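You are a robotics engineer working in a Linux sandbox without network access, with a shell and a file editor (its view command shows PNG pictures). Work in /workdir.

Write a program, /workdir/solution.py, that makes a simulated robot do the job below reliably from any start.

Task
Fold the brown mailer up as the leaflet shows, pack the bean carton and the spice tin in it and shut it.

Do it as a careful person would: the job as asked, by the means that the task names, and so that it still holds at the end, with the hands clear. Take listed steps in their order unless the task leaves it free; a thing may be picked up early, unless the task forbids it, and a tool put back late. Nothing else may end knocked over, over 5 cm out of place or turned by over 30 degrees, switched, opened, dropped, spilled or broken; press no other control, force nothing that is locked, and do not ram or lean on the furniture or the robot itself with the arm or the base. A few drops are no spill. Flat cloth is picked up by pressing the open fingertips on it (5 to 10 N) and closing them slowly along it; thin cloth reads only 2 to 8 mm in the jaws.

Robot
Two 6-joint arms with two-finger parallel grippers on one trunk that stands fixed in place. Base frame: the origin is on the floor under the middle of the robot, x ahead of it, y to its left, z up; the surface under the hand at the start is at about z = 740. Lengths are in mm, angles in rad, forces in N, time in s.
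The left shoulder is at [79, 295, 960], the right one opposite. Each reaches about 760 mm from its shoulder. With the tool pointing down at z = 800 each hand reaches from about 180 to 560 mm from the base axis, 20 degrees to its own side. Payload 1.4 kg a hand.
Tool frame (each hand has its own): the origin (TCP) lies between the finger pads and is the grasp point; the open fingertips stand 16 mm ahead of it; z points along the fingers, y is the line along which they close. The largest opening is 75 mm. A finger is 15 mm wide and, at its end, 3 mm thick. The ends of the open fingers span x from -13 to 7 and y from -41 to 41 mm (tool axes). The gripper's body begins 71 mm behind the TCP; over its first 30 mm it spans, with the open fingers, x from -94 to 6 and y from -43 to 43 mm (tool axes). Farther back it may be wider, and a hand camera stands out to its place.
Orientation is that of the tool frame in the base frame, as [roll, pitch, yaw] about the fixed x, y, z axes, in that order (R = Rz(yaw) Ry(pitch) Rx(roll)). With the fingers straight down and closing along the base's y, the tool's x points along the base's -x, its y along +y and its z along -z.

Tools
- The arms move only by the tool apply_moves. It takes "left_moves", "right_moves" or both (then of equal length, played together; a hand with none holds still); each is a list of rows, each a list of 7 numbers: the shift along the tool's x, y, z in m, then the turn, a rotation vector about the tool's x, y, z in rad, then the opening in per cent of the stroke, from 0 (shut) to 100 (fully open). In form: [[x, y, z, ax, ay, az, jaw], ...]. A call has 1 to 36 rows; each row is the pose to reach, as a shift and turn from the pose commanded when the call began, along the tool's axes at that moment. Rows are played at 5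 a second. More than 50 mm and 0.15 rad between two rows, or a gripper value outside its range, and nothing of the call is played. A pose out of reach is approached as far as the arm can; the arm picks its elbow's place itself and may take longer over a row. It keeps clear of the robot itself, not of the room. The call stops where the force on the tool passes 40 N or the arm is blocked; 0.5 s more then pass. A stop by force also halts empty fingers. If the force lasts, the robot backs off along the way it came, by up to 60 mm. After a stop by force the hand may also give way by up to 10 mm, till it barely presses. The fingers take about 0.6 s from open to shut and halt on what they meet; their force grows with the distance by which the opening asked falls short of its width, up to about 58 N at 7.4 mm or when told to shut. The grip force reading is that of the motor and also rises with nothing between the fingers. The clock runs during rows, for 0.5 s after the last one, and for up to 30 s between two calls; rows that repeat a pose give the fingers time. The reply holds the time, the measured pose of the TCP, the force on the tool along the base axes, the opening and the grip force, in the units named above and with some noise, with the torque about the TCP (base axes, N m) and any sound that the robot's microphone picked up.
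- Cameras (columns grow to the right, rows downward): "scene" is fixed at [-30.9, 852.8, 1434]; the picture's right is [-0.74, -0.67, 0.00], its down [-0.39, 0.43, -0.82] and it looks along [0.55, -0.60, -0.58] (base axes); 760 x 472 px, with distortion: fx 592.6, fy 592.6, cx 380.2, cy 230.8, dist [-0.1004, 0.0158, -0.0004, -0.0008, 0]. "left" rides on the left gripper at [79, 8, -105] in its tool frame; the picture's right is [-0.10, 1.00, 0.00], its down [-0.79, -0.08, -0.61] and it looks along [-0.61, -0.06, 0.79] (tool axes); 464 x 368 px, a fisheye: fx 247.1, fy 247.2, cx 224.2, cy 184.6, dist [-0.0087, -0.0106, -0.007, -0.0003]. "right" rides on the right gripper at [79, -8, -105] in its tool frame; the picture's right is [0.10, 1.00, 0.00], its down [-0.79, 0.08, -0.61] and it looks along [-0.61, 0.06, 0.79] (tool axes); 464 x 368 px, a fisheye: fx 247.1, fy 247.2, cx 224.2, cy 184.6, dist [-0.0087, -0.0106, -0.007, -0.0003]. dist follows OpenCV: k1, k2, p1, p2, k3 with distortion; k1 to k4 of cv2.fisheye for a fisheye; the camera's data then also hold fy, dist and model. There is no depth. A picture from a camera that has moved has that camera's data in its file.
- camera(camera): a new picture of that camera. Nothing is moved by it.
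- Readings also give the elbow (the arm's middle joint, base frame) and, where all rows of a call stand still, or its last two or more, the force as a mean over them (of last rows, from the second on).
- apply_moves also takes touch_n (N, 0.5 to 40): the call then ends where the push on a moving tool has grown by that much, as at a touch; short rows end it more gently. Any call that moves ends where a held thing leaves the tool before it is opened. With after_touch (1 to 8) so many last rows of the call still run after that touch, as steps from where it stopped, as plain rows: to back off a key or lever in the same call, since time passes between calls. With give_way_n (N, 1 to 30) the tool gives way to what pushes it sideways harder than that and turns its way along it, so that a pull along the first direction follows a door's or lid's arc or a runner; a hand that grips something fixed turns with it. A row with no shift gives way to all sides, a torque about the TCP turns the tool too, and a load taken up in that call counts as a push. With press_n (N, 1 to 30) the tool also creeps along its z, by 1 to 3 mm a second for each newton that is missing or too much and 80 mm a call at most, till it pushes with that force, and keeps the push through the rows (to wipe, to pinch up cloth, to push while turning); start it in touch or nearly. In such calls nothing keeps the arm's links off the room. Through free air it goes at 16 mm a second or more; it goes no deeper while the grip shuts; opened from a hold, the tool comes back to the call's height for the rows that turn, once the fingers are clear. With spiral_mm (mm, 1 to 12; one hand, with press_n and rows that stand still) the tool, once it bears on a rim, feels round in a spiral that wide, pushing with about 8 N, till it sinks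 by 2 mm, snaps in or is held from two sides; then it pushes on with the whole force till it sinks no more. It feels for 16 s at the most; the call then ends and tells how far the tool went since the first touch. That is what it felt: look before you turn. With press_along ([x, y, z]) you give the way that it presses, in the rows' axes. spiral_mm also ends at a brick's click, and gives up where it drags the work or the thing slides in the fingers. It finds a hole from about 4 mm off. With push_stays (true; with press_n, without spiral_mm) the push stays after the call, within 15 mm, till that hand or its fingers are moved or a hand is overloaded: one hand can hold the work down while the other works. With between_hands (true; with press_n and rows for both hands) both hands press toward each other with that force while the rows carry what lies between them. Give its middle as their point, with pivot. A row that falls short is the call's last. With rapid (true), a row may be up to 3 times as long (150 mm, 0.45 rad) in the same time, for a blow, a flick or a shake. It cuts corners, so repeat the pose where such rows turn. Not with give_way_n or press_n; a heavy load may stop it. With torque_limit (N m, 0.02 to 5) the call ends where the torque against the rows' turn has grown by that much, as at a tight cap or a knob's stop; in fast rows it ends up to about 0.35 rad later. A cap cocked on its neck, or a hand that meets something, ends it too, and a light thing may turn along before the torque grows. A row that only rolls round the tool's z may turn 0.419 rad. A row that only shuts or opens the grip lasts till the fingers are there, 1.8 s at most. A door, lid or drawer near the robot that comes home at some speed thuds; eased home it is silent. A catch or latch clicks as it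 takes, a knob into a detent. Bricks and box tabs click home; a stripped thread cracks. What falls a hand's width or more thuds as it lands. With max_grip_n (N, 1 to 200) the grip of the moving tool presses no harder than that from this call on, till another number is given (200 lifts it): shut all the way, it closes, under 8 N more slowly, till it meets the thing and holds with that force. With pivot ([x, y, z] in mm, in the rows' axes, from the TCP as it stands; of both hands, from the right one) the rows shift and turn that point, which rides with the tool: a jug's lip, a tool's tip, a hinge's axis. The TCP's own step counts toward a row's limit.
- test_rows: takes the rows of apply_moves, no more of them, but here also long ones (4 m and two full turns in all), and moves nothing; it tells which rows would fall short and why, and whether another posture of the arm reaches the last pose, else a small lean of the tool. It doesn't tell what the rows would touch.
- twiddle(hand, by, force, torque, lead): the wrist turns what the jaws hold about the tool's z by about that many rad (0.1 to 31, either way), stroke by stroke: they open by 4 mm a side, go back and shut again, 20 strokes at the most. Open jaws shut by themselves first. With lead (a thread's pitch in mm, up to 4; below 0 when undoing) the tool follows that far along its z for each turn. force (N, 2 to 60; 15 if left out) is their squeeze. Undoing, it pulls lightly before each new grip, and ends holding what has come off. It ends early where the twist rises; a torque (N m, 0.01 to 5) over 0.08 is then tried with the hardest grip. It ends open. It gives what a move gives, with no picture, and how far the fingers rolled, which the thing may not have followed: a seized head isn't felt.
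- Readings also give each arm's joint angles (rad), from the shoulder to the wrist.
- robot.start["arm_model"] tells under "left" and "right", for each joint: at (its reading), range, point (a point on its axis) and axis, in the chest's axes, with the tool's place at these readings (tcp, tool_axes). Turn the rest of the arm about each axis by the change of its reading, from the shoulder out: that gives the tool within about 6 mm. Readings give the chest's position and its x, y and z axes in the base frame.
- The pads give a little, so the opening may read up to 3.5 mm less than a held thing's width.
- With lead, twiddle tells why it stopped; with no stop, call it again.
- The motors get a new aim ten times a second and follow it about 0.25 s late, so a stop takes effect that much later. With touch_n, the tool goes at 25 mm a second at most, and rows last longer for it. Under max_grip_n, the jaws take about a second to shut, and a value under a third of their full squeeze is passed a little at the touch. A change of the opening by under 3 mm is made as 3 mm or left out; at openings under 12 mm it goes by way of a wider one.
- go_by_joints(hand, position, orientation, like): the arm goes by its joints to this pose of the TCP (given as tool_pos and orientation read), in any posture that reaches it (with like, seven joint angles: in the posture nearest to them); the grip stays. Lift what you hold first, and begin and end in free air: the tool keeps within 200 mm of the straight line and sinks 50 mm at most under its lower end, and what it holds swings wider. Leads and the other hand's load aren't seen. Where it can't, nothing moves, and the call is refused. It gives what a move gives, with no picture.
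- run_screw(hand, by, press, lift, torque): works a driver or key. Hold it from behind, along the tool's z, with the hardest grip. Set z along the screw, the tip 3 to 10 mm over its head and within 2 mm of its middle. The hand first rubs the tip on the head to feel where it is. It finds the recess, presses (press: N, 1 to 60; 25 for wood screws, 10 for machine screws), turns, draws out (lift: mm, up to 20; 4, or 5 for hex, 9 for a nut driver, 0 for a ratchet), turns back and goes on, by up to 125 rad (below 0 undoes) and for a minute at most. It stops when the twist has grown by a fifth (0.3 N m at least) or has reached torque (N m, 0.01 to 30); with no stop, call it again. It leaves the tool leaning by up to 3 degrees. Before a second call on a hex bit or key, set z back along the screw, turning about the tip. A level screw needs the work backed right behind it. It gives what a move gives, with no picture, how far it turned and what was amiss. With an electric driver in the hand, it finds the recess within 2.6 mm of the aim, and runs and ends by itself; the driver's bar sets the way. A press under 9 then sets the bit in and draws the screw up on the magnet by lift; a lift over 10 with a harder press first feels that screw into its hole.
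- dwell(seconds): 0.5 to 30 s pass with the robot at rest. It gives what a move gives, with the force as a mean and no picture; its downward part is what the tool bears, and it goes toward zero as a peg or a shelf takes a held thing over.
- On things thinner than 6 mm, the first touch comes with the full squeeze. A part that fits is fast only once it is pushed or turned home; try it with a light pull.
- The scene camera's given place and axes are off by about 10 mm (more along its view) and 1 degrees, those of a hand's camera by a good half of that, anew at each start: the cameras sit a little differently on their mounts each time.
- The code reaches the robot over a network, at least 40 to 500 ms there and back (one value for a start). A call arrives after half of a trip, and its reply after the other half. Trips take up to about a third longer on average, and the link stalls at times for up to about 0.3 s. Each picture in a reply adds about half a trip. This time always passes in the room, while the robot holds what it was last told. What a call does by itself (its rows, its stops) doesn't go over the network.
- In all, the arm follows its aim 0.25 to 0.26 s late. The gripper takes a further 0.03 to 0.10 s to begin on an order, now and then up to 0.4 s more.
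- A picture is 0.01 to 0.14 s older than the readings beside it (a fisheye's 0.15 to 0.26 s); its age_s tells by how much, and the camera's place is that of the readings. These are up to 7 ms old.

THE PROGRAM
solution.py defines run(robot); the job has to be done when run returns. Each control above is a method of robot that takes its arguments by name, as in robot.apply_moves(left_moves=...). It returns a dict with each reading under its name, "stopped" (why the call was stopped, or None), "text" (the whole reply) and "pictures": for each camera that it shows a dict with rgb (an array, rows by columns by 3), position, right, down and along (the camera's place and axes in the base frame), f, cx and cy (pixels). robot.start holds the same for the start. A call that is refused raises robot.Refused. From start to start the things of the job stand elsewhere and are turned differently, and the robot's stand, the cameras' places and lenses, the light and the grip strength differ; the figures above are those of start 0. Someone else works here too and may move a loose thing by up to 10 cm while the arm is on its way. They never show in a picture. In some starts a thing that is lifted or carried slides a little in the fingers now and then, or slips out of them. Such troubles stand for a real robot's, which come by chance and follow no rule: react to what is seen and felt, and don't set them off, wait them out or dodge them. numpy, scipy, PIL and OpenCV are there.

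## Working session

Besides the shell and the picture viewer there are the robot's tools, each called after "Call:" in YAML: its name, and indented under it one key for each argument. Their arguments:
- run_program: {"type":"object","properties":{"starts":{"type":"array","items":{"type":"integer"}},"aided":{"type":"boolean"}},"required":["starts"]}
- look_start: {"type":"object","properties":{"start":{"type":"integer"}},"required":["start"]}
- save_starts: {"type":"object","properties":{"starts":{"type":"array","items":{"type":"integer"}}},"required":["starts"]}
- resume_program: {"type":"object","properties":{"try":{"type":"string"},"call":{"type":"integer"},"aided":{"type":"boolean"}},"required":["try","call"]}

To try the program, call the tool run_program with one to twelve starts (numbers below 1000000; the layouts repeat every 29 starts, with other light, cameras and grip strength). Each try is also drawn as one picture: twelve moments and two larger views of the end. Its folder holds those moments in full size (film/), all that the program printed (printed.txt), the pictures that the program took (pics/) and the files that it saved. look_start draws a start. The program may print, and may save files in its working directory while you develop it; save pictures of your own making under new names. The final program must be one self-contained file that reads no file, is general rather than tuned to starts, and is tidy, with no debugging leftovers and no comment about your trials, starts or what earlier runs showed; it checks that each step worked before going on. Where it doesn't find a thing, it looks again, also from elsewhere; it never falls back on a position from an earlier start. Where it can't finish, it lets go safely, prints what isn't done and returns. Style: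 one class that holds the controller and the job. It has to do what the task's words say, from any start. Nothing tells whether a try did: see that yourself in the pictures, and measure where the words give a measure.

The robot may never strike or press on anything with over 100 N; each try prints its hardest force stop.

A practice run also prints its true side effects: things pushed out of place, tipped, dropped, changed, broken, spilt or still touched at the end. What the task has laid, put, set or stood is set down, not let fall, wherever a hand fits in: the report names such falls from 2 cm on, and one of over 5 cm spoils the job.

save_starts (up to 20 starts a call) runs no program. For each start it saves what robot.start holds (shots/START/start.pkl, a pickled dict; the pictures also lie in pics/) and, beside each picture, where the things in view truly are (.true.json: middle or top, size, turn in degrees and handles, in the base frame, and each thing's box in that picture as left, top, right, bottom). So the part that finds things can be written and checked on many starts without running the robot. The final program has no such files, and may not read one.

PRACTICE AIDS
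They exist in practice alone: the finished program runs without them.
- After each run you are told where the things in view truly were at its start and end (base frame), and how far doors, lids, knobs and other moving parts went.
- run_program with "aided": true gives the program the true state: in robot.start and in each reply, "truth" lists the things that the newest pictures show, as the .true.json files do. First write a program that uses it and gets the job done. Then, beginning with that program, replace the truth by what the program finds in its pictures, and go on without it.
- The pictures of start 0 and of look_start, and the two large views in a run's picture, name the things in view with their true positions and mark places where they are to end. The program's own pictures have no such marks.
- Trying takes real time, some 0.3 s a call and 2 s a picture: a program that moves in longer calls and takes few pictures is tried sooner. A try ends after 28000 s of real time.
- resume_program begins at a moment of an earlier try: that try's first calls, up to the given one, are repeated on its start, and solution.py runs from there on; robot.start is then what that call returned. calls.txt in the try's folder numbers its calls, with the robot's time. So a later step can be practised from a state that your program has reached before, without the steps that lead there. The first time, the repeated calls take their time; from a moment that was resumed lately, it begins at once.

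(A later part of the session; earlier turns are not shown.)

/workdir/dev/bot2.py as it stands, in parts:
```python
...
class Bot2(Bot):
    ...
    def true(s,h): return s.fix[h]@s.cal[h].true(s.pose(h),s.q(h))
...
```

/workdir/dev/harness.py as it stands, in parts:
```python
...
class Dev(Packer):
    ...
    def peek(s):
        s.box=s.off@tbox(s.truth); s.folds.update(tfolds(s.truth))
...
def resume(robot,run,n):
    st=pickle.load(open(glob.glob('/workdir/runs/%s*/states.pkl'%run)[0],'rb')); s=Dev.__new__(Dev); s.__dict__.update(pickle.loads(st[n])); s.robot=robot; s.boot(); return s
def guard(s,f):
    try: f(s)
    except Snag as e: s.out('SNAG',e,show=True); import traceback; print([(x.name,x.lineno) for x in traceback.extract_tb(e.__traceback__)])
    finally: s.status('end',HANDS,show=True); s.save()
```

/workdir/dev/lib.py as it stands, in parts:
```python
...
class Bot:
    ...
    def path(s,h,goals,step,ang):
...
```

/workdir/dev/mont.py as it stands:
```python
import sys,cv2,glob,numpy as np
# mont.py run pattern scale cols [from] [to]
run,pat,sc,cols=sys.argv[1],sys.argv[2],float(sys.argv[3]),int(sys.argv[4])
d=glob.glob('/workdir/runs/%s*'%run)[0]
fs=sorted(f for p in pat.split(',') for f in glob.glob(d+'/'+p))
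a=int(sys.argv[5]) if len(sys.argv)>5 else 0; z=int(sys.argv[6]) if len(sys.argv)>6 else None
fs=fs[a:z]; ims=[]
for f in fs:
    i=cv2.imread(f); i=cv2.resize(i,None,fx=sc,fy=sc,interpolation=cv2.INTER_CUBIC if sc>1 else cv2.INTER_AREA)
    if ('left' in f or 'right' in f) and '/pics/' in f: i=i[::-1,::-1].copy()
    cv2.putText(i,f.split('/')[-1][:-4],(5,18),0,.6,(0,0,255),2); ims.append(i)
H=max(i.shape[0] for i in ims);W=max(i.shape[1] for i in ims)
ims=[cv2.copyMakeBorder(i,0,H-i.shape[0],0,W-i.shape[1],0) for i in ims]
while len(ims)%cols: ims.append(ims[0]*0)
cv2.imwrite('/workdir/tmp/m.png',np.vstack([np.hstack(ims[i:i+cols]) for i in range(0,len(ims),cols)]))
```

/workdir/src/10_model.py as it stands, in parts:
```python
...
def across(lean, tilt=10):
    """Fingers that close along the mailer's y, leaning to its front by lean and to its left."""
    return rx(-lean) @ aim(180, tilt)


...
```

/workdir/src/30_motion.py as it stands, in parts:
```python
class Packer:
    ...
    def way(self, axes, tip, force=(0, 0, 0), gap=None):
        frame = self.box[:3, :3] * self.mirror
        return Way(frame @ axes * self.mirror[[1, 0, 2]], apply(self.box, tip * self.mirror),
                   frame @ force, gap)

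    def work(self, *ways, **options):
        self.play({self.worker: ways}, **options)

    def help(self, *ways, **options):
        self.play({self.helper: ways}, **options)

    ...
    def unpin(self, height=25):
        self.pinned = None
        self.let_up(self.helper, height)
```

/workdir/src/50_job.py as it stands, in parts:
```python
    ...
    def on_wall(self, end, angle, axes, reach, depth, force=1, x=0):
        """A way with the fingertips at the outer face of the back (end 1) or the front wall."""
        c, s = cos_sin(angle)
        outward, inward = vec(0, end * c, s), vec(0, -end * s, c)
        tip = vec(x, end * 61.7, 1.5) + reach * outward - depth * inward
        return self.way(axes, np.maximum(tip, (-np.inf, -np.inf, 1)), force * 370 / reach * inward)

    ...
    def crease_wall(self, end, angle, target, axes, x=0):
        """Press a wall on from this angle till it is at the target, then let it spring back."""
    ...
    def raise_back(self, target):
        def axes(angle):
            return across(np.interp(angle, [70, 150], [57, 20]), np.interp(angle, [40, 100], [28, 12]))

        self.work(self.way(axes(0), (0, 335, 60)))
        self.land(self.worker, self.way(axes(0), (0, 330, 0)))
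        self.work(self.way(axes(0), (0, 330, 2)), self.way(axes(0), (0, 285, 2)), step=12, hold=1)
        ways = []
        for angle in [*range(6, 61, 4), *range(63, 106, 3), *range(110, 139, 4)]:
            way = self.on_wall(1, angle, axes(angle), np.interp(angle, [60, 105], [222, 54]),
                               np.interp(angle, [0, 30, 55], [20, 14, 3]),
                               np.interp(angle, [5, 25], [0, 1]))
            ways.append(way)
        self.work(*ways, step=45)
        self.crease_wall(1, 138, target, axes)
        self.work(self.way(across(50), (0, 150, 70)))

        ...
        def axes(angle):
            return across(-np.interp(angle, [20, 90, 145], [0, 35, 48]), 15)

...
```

View /workdir/start0/pics/000_scene.png

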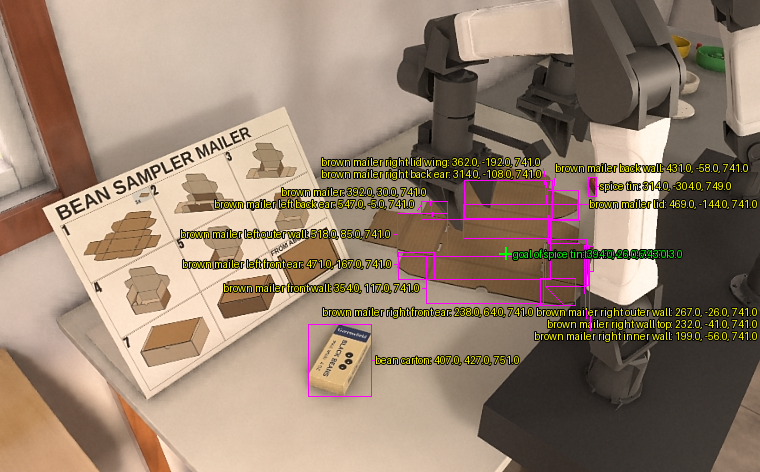

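```bash
cd /workdir; grep -n "pry\|raise_back\|crease" runs/078*/trace.txt | head -30; echo; grep -n "pry\|raise_back\|crease" runs/084*/trace.txt | head -24; python - <<'E'
import json
d=json.load(open('/workdir/shots/12/pics/000_scene.true.json')) if False else None
import glob
f=sorted(glob.glob('/workdir/shots/12/**/*.true.json',recursive=True)); print(f)
d=json.load(open(f[0])); 
for t in (d if isinstance(d,list) else d.get('things',d))[:4]: print(t)
E
```

```text
21:[75] pry:458 r(7 322 24.4) F(1 -0 1) | 373 -28 741 -171 
23:[82] pry:460 r(1 311 0.9) F(-4 3 -1) | 373 -28 741 -171 
24:[83] pry:462 r(3 309 -0.7) F(-0 9 10) | 373 -28 741 -171 
25:[84] pry:471 r(-1 236 145.5) F(3 1 -1) | 373 -28 741 -171 lid=5
26:[85] pry:473 r(3 320 158.0) F(-3 -0 1) | 373 -28 741 -171 
27:[86] raise_back:506 r(2 335 55.9) F(2 -2 -0) | 373 -28 741 -171 
29:[93] raise_back:508 r(1 284 3.2) F(-1 2 -2) | 373 -28 741 -171 lid=9
30:[95] raise_back:515 r(4 19 40.9) F(2 2 5) | 373 -28 741 -171 bearR=-2 bearL=-2 back=136 lid=11
32:[96] crease_wall:496 r(4 15 37.9) F(2 4 8) | 373 -28 741 -171 bearR=-10 bearL=-10 back=140
35:[97] crease_wall:496 r(4 13 34.0) F(1 5 12) | 373 -28 741 -171 bearR=-22 bearL=-22 back=145 lid=5
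37:[98] crease_wall:496 r(4 10 29.3) F(1 6 17) | 373 -28 741 -171 bearR=-37 bearL=-37 back=150 lid=-3
40:[99] crease_wall:496 r(4 7 23.6) F(4 4 13) | 373 -28 741 -171 bearR=-61 bearL=-61 back=156 lid=-13
42:[100] crease_wall:498 r(-1 96 60.4) F(1 -0 1) | 373 -28 741 -171 bearR=-29 bearL=-29 back=89 lid=-0
43:[101] raise_back:517 r(-6 151 68.4) F(3 -2 1) | 373 -28 741 -171 

43:[111] pry:471 r(7 321 24.8) F(-1 -0 2) | 379 -30 741 -176 
45:[118] pry:473 r(2 311 1.4) F(-2 2 0) | 379 -30 741 -176 
46:[119] pry:475 r(4 309 -0.9) F(0 10 12) | 379 -30 741 -176 
47:[120] pry:484 r(-0 237 145.3) F(2 1 -0) | 379 -30 741 -176 lid=3
48:[121] pry:486 r(2 321 158.4) F(-3 -0 -1) | 379 -30 741 -176 
49:[122] pry:471 r(7 322 25.2) F(1 -0 2) | 379 -30 741 -176 
51:[128] pry:473 r(2 313 1.6) F(-2 3 -1) | 379 -30 741 -176 
52:[129] pry:475 r(4 310 -1.3) F(2 9 13) | 379 -30 741 -176 
53:[130] pry:484 r(1 245 147.5) F(2 3 2) | 379 -30 741 -176 back=10 lid=40 tuck=6
54:[131] pry:486 r(1 319 159.3) F(-2 -1 -0) | 379 -30 741 -176 back=-0 lid=10 tuck=1
55:[132] raise_back:519 r(2 336 57.5) F(1 -3 1) | 379 -30 741 -176 
57:[138] raise_back:521 r(1 284 2.4) F(-2 2 -2) | 379 -30 741 -176 
58:[140] raise_back:528 r(4 11 45.2) F(2 1 8) | 379 -30 741 -176 back=42 wingL=-8 lid=139 wingR=-7
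59:[141] crease_wall:509 r(4 10 42.2) F(2 5 13) | 379 -30 741 -176 wingL=-11 lid=141 tuck=-5 wingR=-11
60:[142] crease_wall:509 r(4 8 37.1) F(2 7 17) | 379 -30 741 -176 back=44 wingL=-16 lid=142 tuck=-15 wingR=-16
61:[143] crease_wall:509 r(4 5 29.3) F(2 4 15) | 379 -30 741 -176 back=51 wingL=-19 tuck=-33 wingR=-19
62:[144] crease_wall:511 r(4 94 57.8) F(-0 1 2) | 379 -30 741 -176 back=18 wingL=-6 lid=112 tuck=-13 wingR=-6
63:[145] raise_back:530 r(-6 150 68.6) F(2 -1 1) | 379 -30 741 -176 lid=86
71:[156] pry:471 l(24 -136 24.5) F(2 -1 1) | 384 -28 741 -176 
73:[162] pry:473 l(24 -129 0.2) F(1 -2 0) | 384 -28 741 -176 
74:[163] pry:475 l(23 -116 1.9) F(2 -12 1) | 385 -36 741 -176 
75:[164] pry:484 l(22 -107 35.2) F(-1 -12 0) | 385 -36 741 -176 front=30
76:[165] pry:486 l(24 -142 38.4) F(-2 2 -2) | 385 -36 741 -176 front=10
80:[168] crease_wall:509 l(26 -25 33.0) F(0 -4 4) | 385 -36 741 -176 front=129
['/workdir/shots/12/pics/000_left.true.json', '/workdir/shots/12/pics/000_right.true.json', '/workdir/shots/12/pics/000_scene.true.json']
{'name': 'brown mailer', 'centre': [376.0, -12.0, 741.0], 'size': [206.0, 123.0, 3.0], 'yaw': -94.0, 'tilt': 0, 'foot_top_z': [740.0, 743.0], 'box': [4, 146, 76, 198]}
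{'name': 'bean carton', 'centre': [499.0, 350.0, 751.0], 'size': [110.0, 55.0, 23.0], 'yaw': -21.0, 'tilt': 0, 'foot_top_z': [740.0, 763.0], 'box': [170, 177, 202, 226]}
{'name': 'brown mailer inside', 'top': [380.0, -13.0, 743.0], 'size': [162.0, 96.0], 'yaw': -94.0}
{'name': 'spice tin', 'centre': [559.0, -252.0, 749.0], 'size': [76.0, 50.0, 18.0], 'yaw': -167.0, 'tilt': 0, 'foot_top_z': [740.0, 758.0], 'box': [11, 219, 33, 242]}
```

```bash
cd /workdir; python - <<'E'
import re
s=open('src/50_job.py').read()
old=s[s.index("        self.work(self.way(axes(0), (0, 330, 2)), self.way(axes(0), (0, 285, 2))"):s.index("        self.crease_wall(1, 138")]
new='''        self.work(self.way(axes(0), (0, 330, 2)), self.way(axes(0), (0, 285, 2)), step=12, hold=1)
        self.work(self.way(axes(0), (0, 200, 3)),hold=1)
        self.work(self.way(axes(0), (0, 160, 3), (0, -2, 0)),hold=1)
        self.work(self.way(axes(0), (0, 122, 3), (0, -3, 0)),hold=1)
        for grp in np.split(np.arange(6, 139, 6),[5,10,15]):
          self.work(*[self.on_wall(1, angle, axes(angle), 56, 4, np.interp(angle, [30, 60], [0, 1]))
                    for angle in grp])
'''
open('src/50_job.py','w').write(s.replace(old,new))
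E
cat > solution.py <<'E'
import sys; sys.path.insert(0,'/workdir/dev')
from harness import *
def job(s):
    s.raise_back(151)
    s.unpin(20); s.help(s.way(across(-55),(0,-170,40))); s.peek()
def run(robot): guard(resume(robot,'084',131),job)
E
```

```text
(no output)
```

Call:
resume_program:
  try: "084_start12"
  call: 131
  aided: true

```text
start 12: the program ran to its end; ended at 213 s after 9 calls; force stops 1, the hardest at 40 N; side effects: sampler is still touched; sampler flap is still touched; picture: runs/085_start12/film.png
truly, at the start (base frame, mm): brown mailer middle [376.0, -12.0, 741.0], turned -94.0 degrees; bean carton middle [499.0, 350.0, 751.0], turned -21.0 degrees; brown mailer inside top [380.0, -13.0, 743.0], turned -94.0 degrees; spice tin middle [559.0, -252.0, 749.0], turned -167.0 degrees; brown mailer right inner wall middle [361.0, -223.0, 741.0], turned to 0.0 degrees (shut 90.0, open 0.0); brown mailer right wall top middle [364.0, -187.0, 741.0], turned to 0.0 degrees (shut 90.0, open 0.0); brown mailer right outer wall middle [367.0, -149.0, 741.0], turned to 0.0 degrees (shut 90.0, open 0.0); brown mailer right front ear middle [273.0, -133.0, 741.0], turned to -0.0 degrees (shut 90.0, open 0.0); brown mailer left inner wall middle [391.0, 199.0, 741.0], turned to 0.0 degrees (shut 90.0, open 0.0); brown mailer right back ear middle [461.0, -146.0, 741.0], turned to 0.0 degrees (shut 90.0, open 0.0); brown mailer left wall top middle [388.0, 162.0, 741.0], turned to 0.0 degrees (shut 90.0, open 0.0); brown mailer left front ear middle [291.0, 122.0, 741.0], turned to -0.0 degrees (shut 90.0, open 0.0)
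truly, at the end (base frame, mm): brown mailer middle [383.0, 4.0, 741.0], turned -175.0 degrees; bean carton middle [499.0, 350.0, 751.0], turned -21.0 degrees; brown mailer inside top [383.0, 0.0, 743.0], turned -175.0 degrees; spice tin middle [498.0, -482.0, 749.0], turned -167.0 degrees; brown mailer tuck flap middle [405.0, -265.0, 783.0], turned to 30.4 degrees (shut 90.0, open 0.0); brown mailer front wall middle [375.0, 99.0, 742.0], turned to 0.4 degrees (shut 90.0, open 0.0); brown mailer lid middle [398.0, -184.0, 752.0], turned to 10.4 degrees (shut 90.0, open 0.0); brown mailer back wall middle [391.0, -91.0, 741.0], turned to -0.0 degrees (shut 90.0, open 0.0); brown mailer right lid wing middle [281.0, -194.0, 752.0], turned to -0.0 degrees (shut 90.0, open 0.0); brown mailer left outer wall middle [520.0, 15.0, 742.0], turned to 0.0 degrees (shut 90.0, open 0.0); brown mailer right outer wall middle [246.0, -7.0, 742.0], turned to 0.0 degrees (shut 90.0, open 0.0); brown mailer left front ear middle [502.0, 108.0, 742.0], turned to 0.0 degrees (shut 90.0, open 0.0); brown mailer right front ear middle [248.0, 87.0, 742.0], turned to 0.1 degrees (shut 90.0, open 0.0); brown mailer left lid wing middle [516.0, -175.0, 752.0], turned to 0.0 degrees (shut 90.0, open 0.0); brown mailer left back ear middle [518.0, -79.0, 742.0], turned to 0.2 degrees (shut 90.0, open 0.0); brown mailer right back ear middle [264.0, -100.0, 742.0], turned to 0.2 degrees (shut 90.0, open 0.0)
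truly, parts that move: brown mailer right inner wall turns from 90 (shut) to 0 (open) degrees: 0 at the start, 0 to 0 on the way, -0 at the end; brown mailer right wall top turns from 90 (shut) to 0 (open) degrees: 0 at the start, -0.1 to 0 on the way, -0.1 at the end; brown mailer right outer wall turns from 90 (shut) to 0 (open) degrees: 0 at the start, 0 to 0.1 on the way, 0 at the end; brown mailer right front ear turns from 90 (shut) to 0 (open) degrees: -0 at the start, -0 to 0.1 on the way, 0.1 at the end; brown mailer left inner wall turns from 90 (shut) to 0 (open) degrees: 0 at the start, 0 to 0 on the way, 0 at the end; brown mailer right back ear turns from 90 (shut) to 0 (open) degrees: 0 at the start, 0 to 0.2 on the way, 0.2 at the end; brown mailer left wall top turns from 90 (shut) to 0 (open) degrees: 0 at the start, 0 to 0 on the way, -0 at the end; brown mailer left front ear turns from 90 (shut) to 0 (open) degrees: -0 at the start, -0 to -0 on the way, 0 at the end
[132] raise_back:519 r(2 337 56.6) F(1 -2 1) | 379 -30 741 -176 
   land right 2.9 [-3. -0.  5.]
[139] raise_back:521 r(1 283 3.5) F(-0 2 -2) | 379 -30 741 -176 
  [140] ['stopped in row 4 (right hand): the force on the tool passed its limit at 40 N (the readings are from after the stop); the commande']
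[140] raise_back:522 r(-1 216 0.0) F(1 3 3) | 383 3 741 -175 tuck=32
     ! right body-tuck 1
SNAG stopped in row 4 (right hand): the force on the tool passed its limit at 40 N (the readings are from after the stop); the commanded pose is now the measured one
[('guard', 86), ('job', 4), ('raise_back', 522), ('work', 391), ('play', 55), ('play', 337), ('send', 362)]
[140] end l(-4 -37 2.4) F(-1 -1 3) r(-1 216 0.0) F(1 3 3) | 383 3 741 -175 lid=10 tuck=32
```

```bash
cd /workdir; python - <<'E'
import re
s=open('src/50_job.py').read()
old=s[s.index("        self.work(self.way(axes(0), (0, 330, 2)), self.way(axes(0), (0, 285, 2))"):s.index("        self.crease_wall(1, 138")]
new='''        self.work(self.way(axes(0), (0, 330, 2)), self.way(axes(0), (0, 265, 2)), step=12, hold=1)
        for grp in np.split(np.arange(4, 65, 4),[4,8,12]):
          self.work(*[self.on_wall(1, angle, axes(0), 200 + .4 * angle, np.interp(angle, [0, 30, 55], [14, 10, 3]),
                    np.interp(angle, [5, 25], [0, 1])) for angle in grp], step=45)
        for angle, reach in ((62,170),(50,130),(30,90),(18,56)):
          self.work(self.on_wall(1, angle, axes(0), reach, 4, 0))
        for grp in np.split(np.arange(24, 139, 6),[5,10,15]):
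          self.work(*[self.on_wall(1, angle, axes(angle), 56, 4, np.interp(angle, [30, 60], [0, 1]))
                    for angle in grp])
'''
open('src/50_job.py','w').write(s.replace(old,new))
E
```

```text
(no output)
```

Call:
resume_program:
  try: "084_start12"
  call: 131
  aided: true

```text
start 12: the program ran to its end; ended at 249 s after 28 calls; force stops 0; side effects: none; picture: runs/086_start12/film.png
truly, at the start (base frame, mm): brown mailer middle [376.0, -12.0, 741.0], turned -94.0 degrees; bean carton middle [499.0, 350.0, 751.0], turned -21.0 degrees; brown mailer inside top [380.0, -13.0, 743.0], turned -94.0 degrees; spice tin middle [559.0, -252.0, 749.0], turned -167.0 degrees; brown mailer right inner wall middle [361.0, -223.0, 741.0], turned to 0.0 degrees (shut 90.0, open 0.0); brown mailer right wall top middle [364.0, -187.0, 741.0], turned to 0.0 degrees (shut 90.0, open 0.0); brown mailer right outer wall middle [367.0, -149.0, 741.0], turned to 0.0 degrees (shut 90.0, open 0.0); brown mailer right front ear middle [273.0, -133.0, 741.0], turned to -0.0 degrees (shut 90.0, open 0.0); brown mailer left inner wall middle [391.0, 199.0, 741.0], turned to 0.0 degrees (shut 90.0, open 0.0); brown mailer right back ear middle [461.0, -146.0, 741.0], turned to 0.0 degrees (shut 90.0, open 0.0); brown mailer left wall top middle [388.0, 162.0, 741.0], turned to 0.0 degrees (shut 90.0, open 0.0); brown mailer left front ear middle [291.0, 122.0, 741.0], turned to -0.0 degrees (shut 90.0, open 0.0)
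truly, at the end (base frame, mm): brown mailer middle [379.0, -28.0, 741.0], turned -175.0 degrees; bean carton middle [499.0, 350.0, 751.0], turned -21.0 degrees; brown mailer inside top [380.0, -32.0, 743.0], turned -175.0 degrees; spice tin middle [498.0, -482.0, 749.0], turned -167.0 degrees; brown mailer front wall middle [372.0, 67.0, 742.0], turned to 0.8 degrees (shut 90.0, open 0.0); brown mailer back wall middle [385.0, -89.0, 776.0], turned to 89.7 degrees (shut 90.0, open 0.0); brown mailer lid middle [384.0, -80.0, 869.0], turned to 9.4 degrees (shut 90.0, open 0.0); brown mailer right back ear middle [262.0, -112.0, 774.0], turned to -27.3 degrees (shut 90.0, open 0.0); brown mailer left front ear middle [499.0, 76.0, 742.0], turned to 0.0 degrees (shut 90.0, open 0.0); brown mailer left back ear middle [510.0, -92.0, 774.0], turned to -27.3 degrees (shut 90.0, open 0.0); brown mailer right front ear middle [245.0, 55.0, 742.0], turned to 0.0 degrees (shut 90.0, open 0.0); brown mailer right lid wing middle [267.0, -90.0, 869.0], turned to 0.0 degrees (shut 90.0, open 0.0); brown mailer left lid wing middle [501.0, -70.0, 869.0], turned to 0.0 degrees (shut 90.0, open 0.0); brown mailer tuck flap middle [383.0, -65.0, 958.0], turned to 0.9 degrees (shut 90.0, open 0.0); brown mailer right outer wall middle [242.0, -39.0, 741.0], turned to -0.0 degrees (shut 90.0, open 0.0); brown mailer left outer wall middle [517.0, -17.0, 742.0], turned to 0.0 degrees (shut 90.0, open 0.0)
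truly, parts that move: brown mailer right inner wall turns from 90 (shut) to 0 (open) degrees: 0 at the start, 0 to 0 on the way, 0 at the end; brown mailer right wall top turns from 90 (shut) to 0 (open) degrees: 0 at the start, 0 to 0 on the way, 0 at the end; brown mailer right outer wall turns from 90 (shut) to 0 (open) degrees: 0 at the start, 0 to 0.1 on the way, -0 at the end; brown mailer right front ear turns from 90 (shut) to 0 (open) degrees: -0 at the start, -0 to -0 on the way, 0 at the end; brown mailer left inner wall turns from 90 (shut) to 0 (open) degrees: 0 at the start, 0 to 0 on the way, -0 at the end; brown mailer right back ear turns from 90 (shut) to 0 (open) degrees: 0 at the start, -58.1 to 0 on the way, -27.3 at the end; brown mailer left wall top turns from 90 (shut) to 0 (open) degrees: 0 at the start, 0 to 0 on the way, -0 at the end; brown mailer left front ear turns from 90 (shut) to 0 (open) degrees: -0 at the start, -0 to -0 on the way, 0 at the end
[132] raise_back:519 r(1 335 59.5) F(1 -4 2) | 379 -30 741 -176 
   land right 3.1 [-0. -2.  5.]
[139] raise_back:521 r(1 262 3.5) F(0 1 -1) | 379 -30 741 -176 lid=17
[140] raise_back:523 r(2 260 49.2) F(-0 1 -2) | 379 -30 741 -176 back=4 lid=22
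[141] raise_back:523 r(2 244 109.2) F(-1 2 -2) | 379 -30 741 -176 back=10 lid=31 tuck=2
[142] raise_back:523 r(2 212 159.4) F(-2 3 -1) | 379 -30 742 -176 back=19 lid=38
[143] raise_back:523 r(3 163 202.3) F(-2 3 -1) | 379 -30 742 -176 back=34
[144] raise_back:526 r(7 145 147.8) F(3 3 3) | 379 -30 741 -176 back=29 lid=49
[145] raise_back:526 r(4 148 98.0) F(-0 1 1) | 379 -30 741 -176 back=16 lid=59
[146] raise_back:526 r(7 143 39.9) F(1 2 1) | 379 -30 741 -176 back=12 lid=49
     ! right body-lid -0
     ! right body-tuck -1
[147] raise_back:526 r(4 119 9.8) F(1 3 2) | 379 -28 741 -175 back=14
     ! right body-lid -1
[148] raise_back:528 r(2 103 39.0) F(2 5 -3) | 380 -28 742 -175 back=41 lid=35
[149] raise_back:528 r(1 74 57.0) F(-0 3 -4) | 380 -28 742 -175 tilt 1 back=73
[150] raise_back:528 r(2 43 59.4) F(0 3 -2) | 379 -28 741 -175 back=105
[151] raise_back:528 r(3 16 43.7) F(3 3 7) | 379 -28 741 -175 back=134 lid=20
     ! left body-tuck 1
     ! left wrist-tuck -4
[152] crease_wall:509 r(3 13 39.8) F(1 4 10) | 379 -28 741 -175 bearR=-7 bearL=-7 back=139 lid=14
     ! left body-tuck 2
     ! left wrist-tuck -6
[153] crease_wall:509 r(3 10 35.6) F(1 4 13) | 379 -28 741 -175 bearR=-19 bearL=-19 back=144 lid=6
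     ! left body-lid 5
     ! left body-tuck 3
     ! left wrist-tuck -8
  [154] ['the left forearm leant on something, up to 7 N']
[154] crease_wall:509 r(3 6 30.8) F(2 5 16) | 379 -28 741 -175 bearR=-34 bearL=-34 back=149 lid=-2
     ! left wrist-tuck -9
  [155] ['the left forearm leant on something, up to 5 N']
[155] crease_wall:509 r(3 3 25.6) F(1 2 13) | 379 -28 741 -175 bearR=-58 bearL=-58 back=155 lid=-11
     ! left body-lid 4
     ! left body-tuck 5
[156] crease_wall:511 r(2 95 58.8) F(-0 0 1) | 379 -28 741 -175 bearR=-27 bearL=-27 back=90 lid=9
[157] raise_back:531 r(-5 150 70.4) F(2 -1 1) | 379 -28 741 -175 
[158] unpin:434 l(-0 -34 22.0) F(-1 1 -3) | 379 -28 741 -175 
[159] job:5 l(-2 -170 39.6) F(0 1 -2) | 379 -28 741 -175 
[159] end l(-2 -168 39.6) F(0 1 -2) r(4 151 71.3) F(2 -1 1) | 379 -28 741 -175 bearR=-27 bearL=-27 back=90 lid=9
```

```bash
cd /workdir; tail -32 runs/084*/trace.txt; python dev/mont.py 084 'film/*' 0.5 4; ls runs/084*/film
```

```text
[131] pry:486 r(1 319 159.3) F(-2 -1 -0) | 379 -30 741 -176 back=-0 lid=10 tuck=1
[132] raise_back:519 r(2 336 57.5) F(1 -3 1) | 379 -30 741 -176 
   land right 2.6 [-3.  1.  5.]
[138] raise_back:521 r(1 284 2.4) F(-2 2 -2) | 379 -30 741 -176 
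[140] raise_back:528 r(4 11 45.2) F(2 1 8) | 379 -30 741 -176 back=42 wingL=-8 lid=139 wingR=-7
[141] crease_wall:509 r(4 10 42.2) F(2 5 13) | 379 -30 741 -176 wingL=-11 lid=141 tuck=-5 wingR=-11
[142] crease_wall:509 r(4 8 37.1) F(2 7 17) | 379 -30 741 -176 back=44 wingL=-16 lid=142 tuck=-15 wingR=-16
[143] crease_wall:509 r(4 5 29.3) F(2 4 15) | 379 -30 741 -176 back=51 wingL=-19 tuck=-33 wingR=-19
[144] crease_wall:511 r(4 94 57.8) F(-0 1 2) | 379 -30 741 -176 back=18 wingL=-6 lid=112 tuck=-13 wingR=-6
[145] raise_back:530 r(-6 150 68.6) F(2 -1 1) | 379 -30 741 -176 lid=86
[146] unpin:434 l(1 -33 23.5) F(-1 -1 -2) | 379 -30 741 -176 
[147] job:19 l(-1 -169 40.4) F(-0 -1 -1) | 379 -30 741 -176 
[148] job:22 r(27 18 45.0) F(-0 0 1) | 379 -30 741 -176 
[149] pin:424 r(26 18 17.9) F(1 -1 0) | 379 -30 741 -176 
   land right 1.2 [-6. -2. 13.]
[154] pin:425 r(21 14 -0.0) F(5 1 26) | 384 -28 741 -176 
[155] pin:425 r(21 16 -1.2) F(5 -0 26) | 384 -28 741 -176 
[156] pry:471 l(24 -136 24.5) F(2 -1 1) | 384 -28 741 -176 
   land left 2.5 [-2.  2. 14.]
[162] pry:473 l(24 -129 0.2) F(1 -2 0) | 384 -28 741 -176 
[163] pry:475 l(23 -116 1.9) F(2 -12 1) | 385 -36 741 -176 
[164] pry:484 l(22 -107 35.2) F(-1 -12 0) | 385 -36 741 -176 front=30
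[165] pry:486 l(24 -142 38.4) F(-2 2 -2) | 385 -36 741 -176 front=10
[166] raise_front:547 l(24 -134 0.7) F(2 -2 1) | 385 -36 741 -176 
[167] raise_front:549 l(26 -35 38.4) F(-0 -5 3) | 385 -36 741 -176 front=114
     ! right body-front 3
[168] crease_wall:509 l(26 -25 33.0) F(0 -4 4) | 385 -36 741 -176 front=129
[169] crease_wall:509 l(27 -22 30.8) F(3 -17 15) | 385 -38 741 -176 front=132
[170] crease_wall:509 l(25 -16 28.4) F(3 -20 20) | 386 -43 741 -179 front=135
[171] crease_wall:511 l(24 -95 59.4) F(-2 1 -2) | 386 -43 741 -179 front=75
[172] unpin:434 r(17 16 101.9) F(0 2 -2) | 386 -43 741 -179 
[172] end l(37 -108 58.9) F(-1 1 -1) r(23 4 101.9) F(0 2 -2) | 386 -43 741 -179 fearR=-1 fearL=-1 front=75 back=19 wingL=-6 lid=85 tuck=-13 wingR=-6
00_56s.png
01_67s.png
02_83s.png
03_94s.png
04_113s.png
05_128s.png
06_150s.png
07_169s.png
08_201s.png
09_231s.png
10_271s.png
11_288s.png
```

```bash
cd /workdir; ls runs/069*/ runs/072*/; for r in 069 070 072; do echo == $r; cat runs/$r*/solution.py 2>/dev/null; tail -45 runs/$r*/printed.txt | cut -c1-170; done
```

```text
runs/069_start12/:
calls.txt
film
film.png
log.pkl
pics
printed.txt
solution.py
state.pkl

runs/072_start12/:
calls.txt
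film
film.png
log.pkl
pics
printed.txt
solution.py
state.pkl
== 069
import sys; sys.path.insert(0,'/workdir/dev')
from ops import *
def run(robot):
    b=resume3(robot,'056',73)
    Rp=ROD(-30,25); b.hop('pin',W(Rp,[-45,-8,90])); pin_down(b,Rp,(-10,-8),N=12)
    b.do(pin=[W(Rp,[-10,y,2],(0,5,-12)) for y in (0,12,24,36,40,40)]); b.do(pin=[W(Rp,[-10,40,2],(0,0,-6)),W(Rp,[-10,40,20])]); b.retrack(); b.st('dragged')
    pin_down(b,Rp,(-45,-8),N=20); b.retrack(); b.save()
    R=ROD(58,0)
    b.do(work=[W(R,[175,-104,110]),W(R,[175,-104,20])],step=15); land(b,'work',R,A(175,-104,-1)); b.do(work=[W(R,[175,-104,13]),W(R,[142,-104,13])],hold=1); b.st('at')
    for grp in ((-20,0,20,40),(60,80,100),(115,130,130),(145,145),(155,155)):
        b.do(work=[ear(a,R=R,z=14) for a in grp],step=12); b.st('ear %d'%grp[-1])
    b.do(work=[ear(110,R=R,z=16),W(R,[130,-10,25]),W(R,[160,-10,60])]); b.st('free')
    b.retrack()
    b.hop('work',F2(256,50)); b.do(work=[F2(256,25),F2(256,8)]); land(b,'work',R90,A(256,-8,0))
    b.save(); b.st('landed')
    b.do(work=[F2(256,1),F2(243,.5)],step=5,hold=1); b.do(work=[F2(243,0,F=(-3,0,-1))],hold=1); b.st('load')
    arc=lambda a:F2(103.3+(141.7-2)*cs(a)[0]+3,141.7*cs(a)[1]+.5-np.interp(a,[20,55],[0,8]),np.interp(a,[5,30],[0,18]),F=A(-3,0,0)+1.6*min(1,a/10)*A(-cs(a)[1],0,cs(a)[0]))
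    for grp in (np.arange(1,16,1.5),np.arange(18,36,3),np.arange(40,56,5)):
        b.do(work=[arc(a) for a in grp]); b.st('arc %d'%grp[-1])
    b.do(work=[F2(150,113,18,F=(-2,0,0))],step=12); b.st('push')
    b.do(work=[F2(108,113,18,F=(-2,0,0))],step=12); b.st('push')
    b.pic('scene')
    for grp in ((10,25,40),(55,70,85)):
        b.do(work=[F2(103-45*cs(a)[1]+4*cs(a)[0],69.5+45*cs(a)[0]+3*cs(a)[1],np.interp(a,[0,60],[18,0]),F=5*A(-cs(a)[0],0,-cs(a)[1])) for a in grp]); b.st('ridge %d'%grp[-1])
    b.do(work=[F2(59,76,0,60,F=(0,0,-5))],hold=2,step=8); b.st('open')
    b.pic('scene'); b.pic('right')
    for x,z,g in ((61,55,48),(65,35,41),(70,20,36)):
        b.do(work=[F2(x,z,0,g,F=(0,0,-4))],step=8,hold=1); b.st('down %d'%z)
    for g in (24,14,0):
        b.do(work=[W(R90,[105-max(g,10)/2,-8,20],jaw=g/.75)],hold=3); b.st('shut %d'%g); print(b.last['right_finger_gap'],b.last['right_grip_force'])
    b.do(work=[W(R90,[100,-8,20],jaw=50)],hold=2); b.do(work=[W(R90,[100,-8,110])]); b.st('free')
    b.pic('scene'); b.pic('right')
    b.save()
   touch left 5.0 gap 0.6/3.6 f 1.5/6.2 fix 1.0
   ! pin cam-front -0
[83] dragged [  72.5 -126.1  108.1] [ 0.   1.  -0.7] | 424 -23 742 -95.0  fearR=-19 fearL=-19 front=83
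   touch left 5.0 gap -0.8/3.4 f 1.0/4.9 fix 2.2
   touch right 5.0 gap -1.2/4.2 f 1.7/5.4 fix 0.4
[97] at [ 142.4 -107.9   13. ] [ 1.5 -0.6  0.6] | 426 -25 741 -94.0  fearR=-18 fearL=-19 front=83
[98] ear 40 [138.9 -41.1  14.1] [ 0.9 -3.2  1.5] | 426 -24 741 -95.0  fearR=42 fearL=-19 front=83
[99] ear 100 [ 98.4 -21.5  16.3] [ 1.8 -0.5  1. ] | 426 -24 741 -95.0  fearR=89 fearL=-19 front=83
[100] ear 130 [ 77.7 -28.2  13.2] [ 1.   3.7 -1.6] | 426 -24 741 -95.0  fearR=119 fearL=-19 front=81
[101] ear 145 [ 67.7 -36.   13. ] [ 1.   2.1 -1.7] | 426 -24 741 -95.0  fearR=137 fearL=-19 front=79
[102] ear 155 [ 63.  -41.6  13.4] [ 0.4  2.2 -2.2] | 426 -24 741 -95.0  fearR=147 fearL=-19 front=78
[103] free [161.   -6.   54.7] [-0.   0.4 -2. ] | 426 -24 741 -95.0  fearR=77 fearL=-19 front=78
   touch right 5.0 gap 0.7/1.9 f 2.7/9.7 fix 2.8
[110] landed [255.2  -9.8  -0.7] [-0.5 -2.7  9.7] | 426 -24 741 -95.0  fearR=77 fearL=-19 front=78
[112] load [243.4  -8.7   0.5] [ 2.8 -3.6  1. ] | 426 -24 741 -95.0  fearR=77 fearL=-19 front=78
[113] arc 14 [233.5  -4.   37.1] [-0.3  1.  -1.8] | 426 -24 741 -95.0  fearR=77 fearL=-19 front=78
[114] arc 33 [214.   -4.3  76.9] [ 0.4 -0.6 -1.9] | 426 -24 741 -95.0  fearR=77 fearL=-19 front=78
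[115] arc 55 [173.4  -5.9 113.9] [ 0.   0.  -1.7] | 426 -24 741 -95.0  fearR=77 fearL=-19 front=78
[116] push [143.3  -7.4 116.4] [ 1.2 -2.3  0.1] | 426 -24 741 -95.0  fearR=77 fearL=-19 front=78
[117] push [101.6  -7.1 116.5] [ 1.8 -2.8 -0.2] | 426 -24 741 -95.0  fearR=77 fearL=-19 front=78
[119] ridge 40 [ 61.   -6.7 109.4] [ 1.4 -2.2  0.3] | 426 -24 741 -95.0  fearR=77 fearL=-19 front=78
[120] ridge 85 [ 58.9 -13.5  74.4] [ 2.8 -1.7  0.4] | 426 -24 741 -95.0  fearR=77 fearL=-19 front=78
[121] open [ 95.  -16.4  69.7] [-2.2  2.2 -0.5] | 426 -24 741 -95.0  fearR=77 fearL=-19 front=78
[124] down 55 [ 90.9 -13.8  52.2] [-0.7  0.6  0.7] | 426 -24 741 -95.0  fearR=77 fearL=-19 front=78
[125] down 35 [ 90.6 -13.6  33.8] [ 0.  -0.2  1.4] | 426 -24 741 -95.0  fearR=77 fearL=-19 front=78
[126] down 20 [ 92.1 -14.3  19.1] [0.3 0.2 1.6] | 426 -24 741 -95.0  fearR=78 fearL=-19 front=78
[127] shut 24 [95.5 -9.6 18.5] [-1.5  2.1 -1.3] | 426 -24 741 -95.0  fearR=82 fearL=-19 front=78
23.6 0.6
[128] shut 14 [99.5 -9.9 17.8] [-1.6  2.  -1.4] | 426 -24 741 -95.0  fearR=82 fearL=-19 front=78
13.7 0.1
[129] shut 0 [99.  -9.4 18.1] [-1.8  0.7 -0.2] | 426 -24 741 -95.0  fearR=89 fearL=-19 front=78
2.3 22.8
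[131] free [ 96.2  -3.4 109.1] [-1.   0.1 -1.7] | 426 -24 741 -95.0  fearR=77 fearL=-19 front=78
== 070
import sys; sys.path.insert(0,'/workdir/dev')
from ops import *
def run(robot):
    b=resume3(robot,'069',103); b.fix['left'][2,3]=2.2; b.fix['right'][2,3]=2
    Rp=ROD(-30,25); b.pinw=lambda F=(0,0,-20): W(Rp,[-45,-8,2],F)
    b.hop('work',F2(256,50))
    flift(b,R90,(242,-8),(-1,0),(103.3,0,0),(0,-1,0),7,1.8,40,pz=20,tries=1); b.save()
    roll(b)
    b.save()
   touch right 3.0 gap 0.9/1.4 f 1.9/9.5 fix 2.9
[111] load [241.8  -9.4  -0.4] [ 8.1 -2.8  6. ] | 426 -24 741 -95.0  fearR=77 fearL=-19 front=78
[112] lift [193.   -7.   87.5] [ 2.1  0.8 -1.9] | 426 -24 741 -95.0  innerR=15 topR=40 outerR=17 fearR=77 fearL=-19 front=78
[113] free [252.4  -8.4  92.9] [-1.1  1.2 -0.3] | 426 -24 741 -95.0  innerR=-1 topR=14 fearR=77 fearL=-19 front=78
[114] under [221.6  -8.8   4. ] [ 1.  -0.6  1.3] | 426 -24 741 -95.0  topR=16 outerR=3 fearR=77 fearL=-19 front=78
[115] root 40 [194.1  -7.5  75.3] [ 2.   2.6 -3.1] | 426 -24 741 -95.0  innerR=7 topR=31 outerR=24 fearR=77 fearL=-19 front=78
[116] root 80 [123.  -11.3 110.4] [ 2.2  1.  -1.5] | 426 -24 741 -95.0  innerR=8 topR=32 outerR=62 fearR=81 fearL=-19 front=77
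[117] root 92 [100.9 -12.4 112.4] [ 1.7 -0.6  0.1] | 426 -24 741 -95.0  innerR=8 topR=31 outerR=74 fearR=85 fearL=-19 front=77
[118] ridge 40 [ 67.6  -7.3 111.2] [ 1.7 -1.9  0.9] | 426 -24 741 -95.0  innerR=9 topR=34 outerR=89 fearR=89 fearL=-19 front=77
[119] ridge 85 [51.8 -7.9 77.2] [ 1.  -2.3  4.7] | 426 -24 741 -95.0  innerR=18 topR=66 outerR=91 fearR=101 fearL=-19 front=77
[120] open [87.8 -8.3 73.9] [-3.5  2.   2.1] | 426 -24 741 -95.0  innerR=26 topR=69 outerR=85 fearR=88 fearL=-19 front=77
[123] down 55 [ 84.7 -10.1  56.4] [0.3 0.6 4.6] | 426 -24 741 -95.0  innerR=66 topR=54 outerR=87 fearR=90 fearL=-19 front=78
[124] down 35 [83.  -9.  36.7] [-0.7 -0.5  3.8] | 426 -24 741 -95.0  innerR=86 topR=53 outerR=88 fearR=89 fearL=-19 front=78
[125] down 20 [86.  -7.  23.7] [ 1.  -1.3 13. ] | 426 -24 741 -95.0  innerR=103 topR=49 outerR=89 fearR=89 fearL=-19 front=78
[126] shut 24 [88.7 -5.6 22. ] [-1.1 -1.5  5.4] | 426 -24 741 -95.0  innerR=111 topR=47 outerR=89 fearR=89 fearL=-19 front=79
28.5 12.4
[127] shut 14 [91.8 -5.7 21.4] [-1.4 -1.3  3.1] | 426 -24 741 -95.0  innerR=114 topR=50 outerR=90 fearR=90 fearL=-19 front=80
22.0 12.4
[128] shut 0 [97.2 -5.7 20.5] [-1.1  0.  -0.8] | 426 -24 741 -95.0  innerR=122 topR=56 outerR=90 fearR=90 fearL=-19 front=81
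10.3 9.6
[131] free [ 96.8  -4.7 108.9] [ 0.1  0.6 -1. ] | 426 -24 741 -95.0  innerR=69 topR=37 outerR=50 fearR=80 fearL=-19 front=82
== 072
import sys; sys.path.insert(0,'/workdir/dev')
from ops import *
def run(robot):
    b=resume3(robot,'070',128); b.fix['left'][2,3]=2.2; b.fix['right'][2,3]=2.9
    def g(): print('      ',b.last['right_finger_gap'],b.last['right_grip_force'])
    R=aim(90,46)
    b.do(work=[W(R90,[100,-8,20],jaw=22)],hold=3); b.do(work=[W(R,[100,28,24],jaw=22)],step=8); b.st('tilt'); g()
    b.do(work=[W(R,[100,28,24],jaw=12)],hold=5); b.st('regrip'); g()
    for z in (18,13,9,5,1,-3,-7):
        b.do(work=[W(R,[100,28,z],jaw=12)],step=2,hold=1); b.st('z %d'%z); g()
        if b.lf('right')[2]>30: break
    b.pic('right'); b.pic('left')
    b.do(work=[W(R,[100,28,15],jaw=12)]); b.do(work=[W(R,[100,28,15],jaw=50)],hold=2,max_grip_n=200); b.do(work=[W(R90,[100,-8,110])]); b.st('free')
    b.pic('right')
    b.save()
[130] tilt [96.5 17.6 19.1] [-0.6 -1.   0.5] | 426 -24 741 -95.0  innerR=120 topR=54 outerR=90 fearR=90 fearL=-19 front=82
       16.7 0.2
[131] regrip [97.  26.  24.1] [-0.6 -1.1  0.5] | 426 -24 741 -95.0  innerR=121 topR=58 outerR=90 fearR=90 fearL=-19 front=82
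       8.7 21.9
   ! work body-topR 4
   ! work body-innerR 4
[132] z 18 [97.3 28.7 20.3] [-0.9 -2.6  5. ] | 426 -24 741 -94.0  innerR=119 topR=59 outerR=90 fearR=90 fearL=-19 front=82
       9.9 1.8
   ! work body-fearR 4
   ! work body-outerR 3
   ! work body-topR -0
   ! work body-innerR 1
[133] z 13 [98.  28.9 19.1] [ 1.8 -9.3 20.4] | 426 -24 741 -94.0  innerR=116 topR=63 outerR=90 fearR=90 fearL=-19 front=82
       9.1 1.7
   ! work cam-front 6
   ! work body-fearR 0
   ! work body-outerR 2
   ! work body-topR 1
   ! work body-innerR 1
[134] z 9 [97.5 31.8 18.2] [  3.2 -14.3  27.2] | 427 -24 741 -94.0  innerR=109 topR=71 outerR=90 fearR=90 fearL=-19 front=83
       9.5 2.9
   ! work cam-front 3
   ! work body-fearR -1
   ! work cam-fearR 4
   ! work body-outerR 2
   ! work body-topR -1
   ! work body-innerR 2
  [135] ['heard: click, click']
[135] z 5 [97.2 33.1 16.3] [  2.8 -14.2  31.1] | 428 -24 741 -93.0  innerR=99 topR=82 outerR=90 fearR=90 fearL=-19 front=84
       9.5 3.9
   ! work body-fearR 6
   ! work body-outerR 4
   ! work body-topR 4
   ! work body-innerR 4
   ! work body-outerR 5
   ! work body-topR 4
   ! work body-innerR 4
[140] free [ 95.9   3.7 109.5] [-0.7  0.4 -1. ] | 429 -24 741 -93.0  innerR=97 topR=88 outerR=90 fearR=90 fearL=-19 front=87
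```

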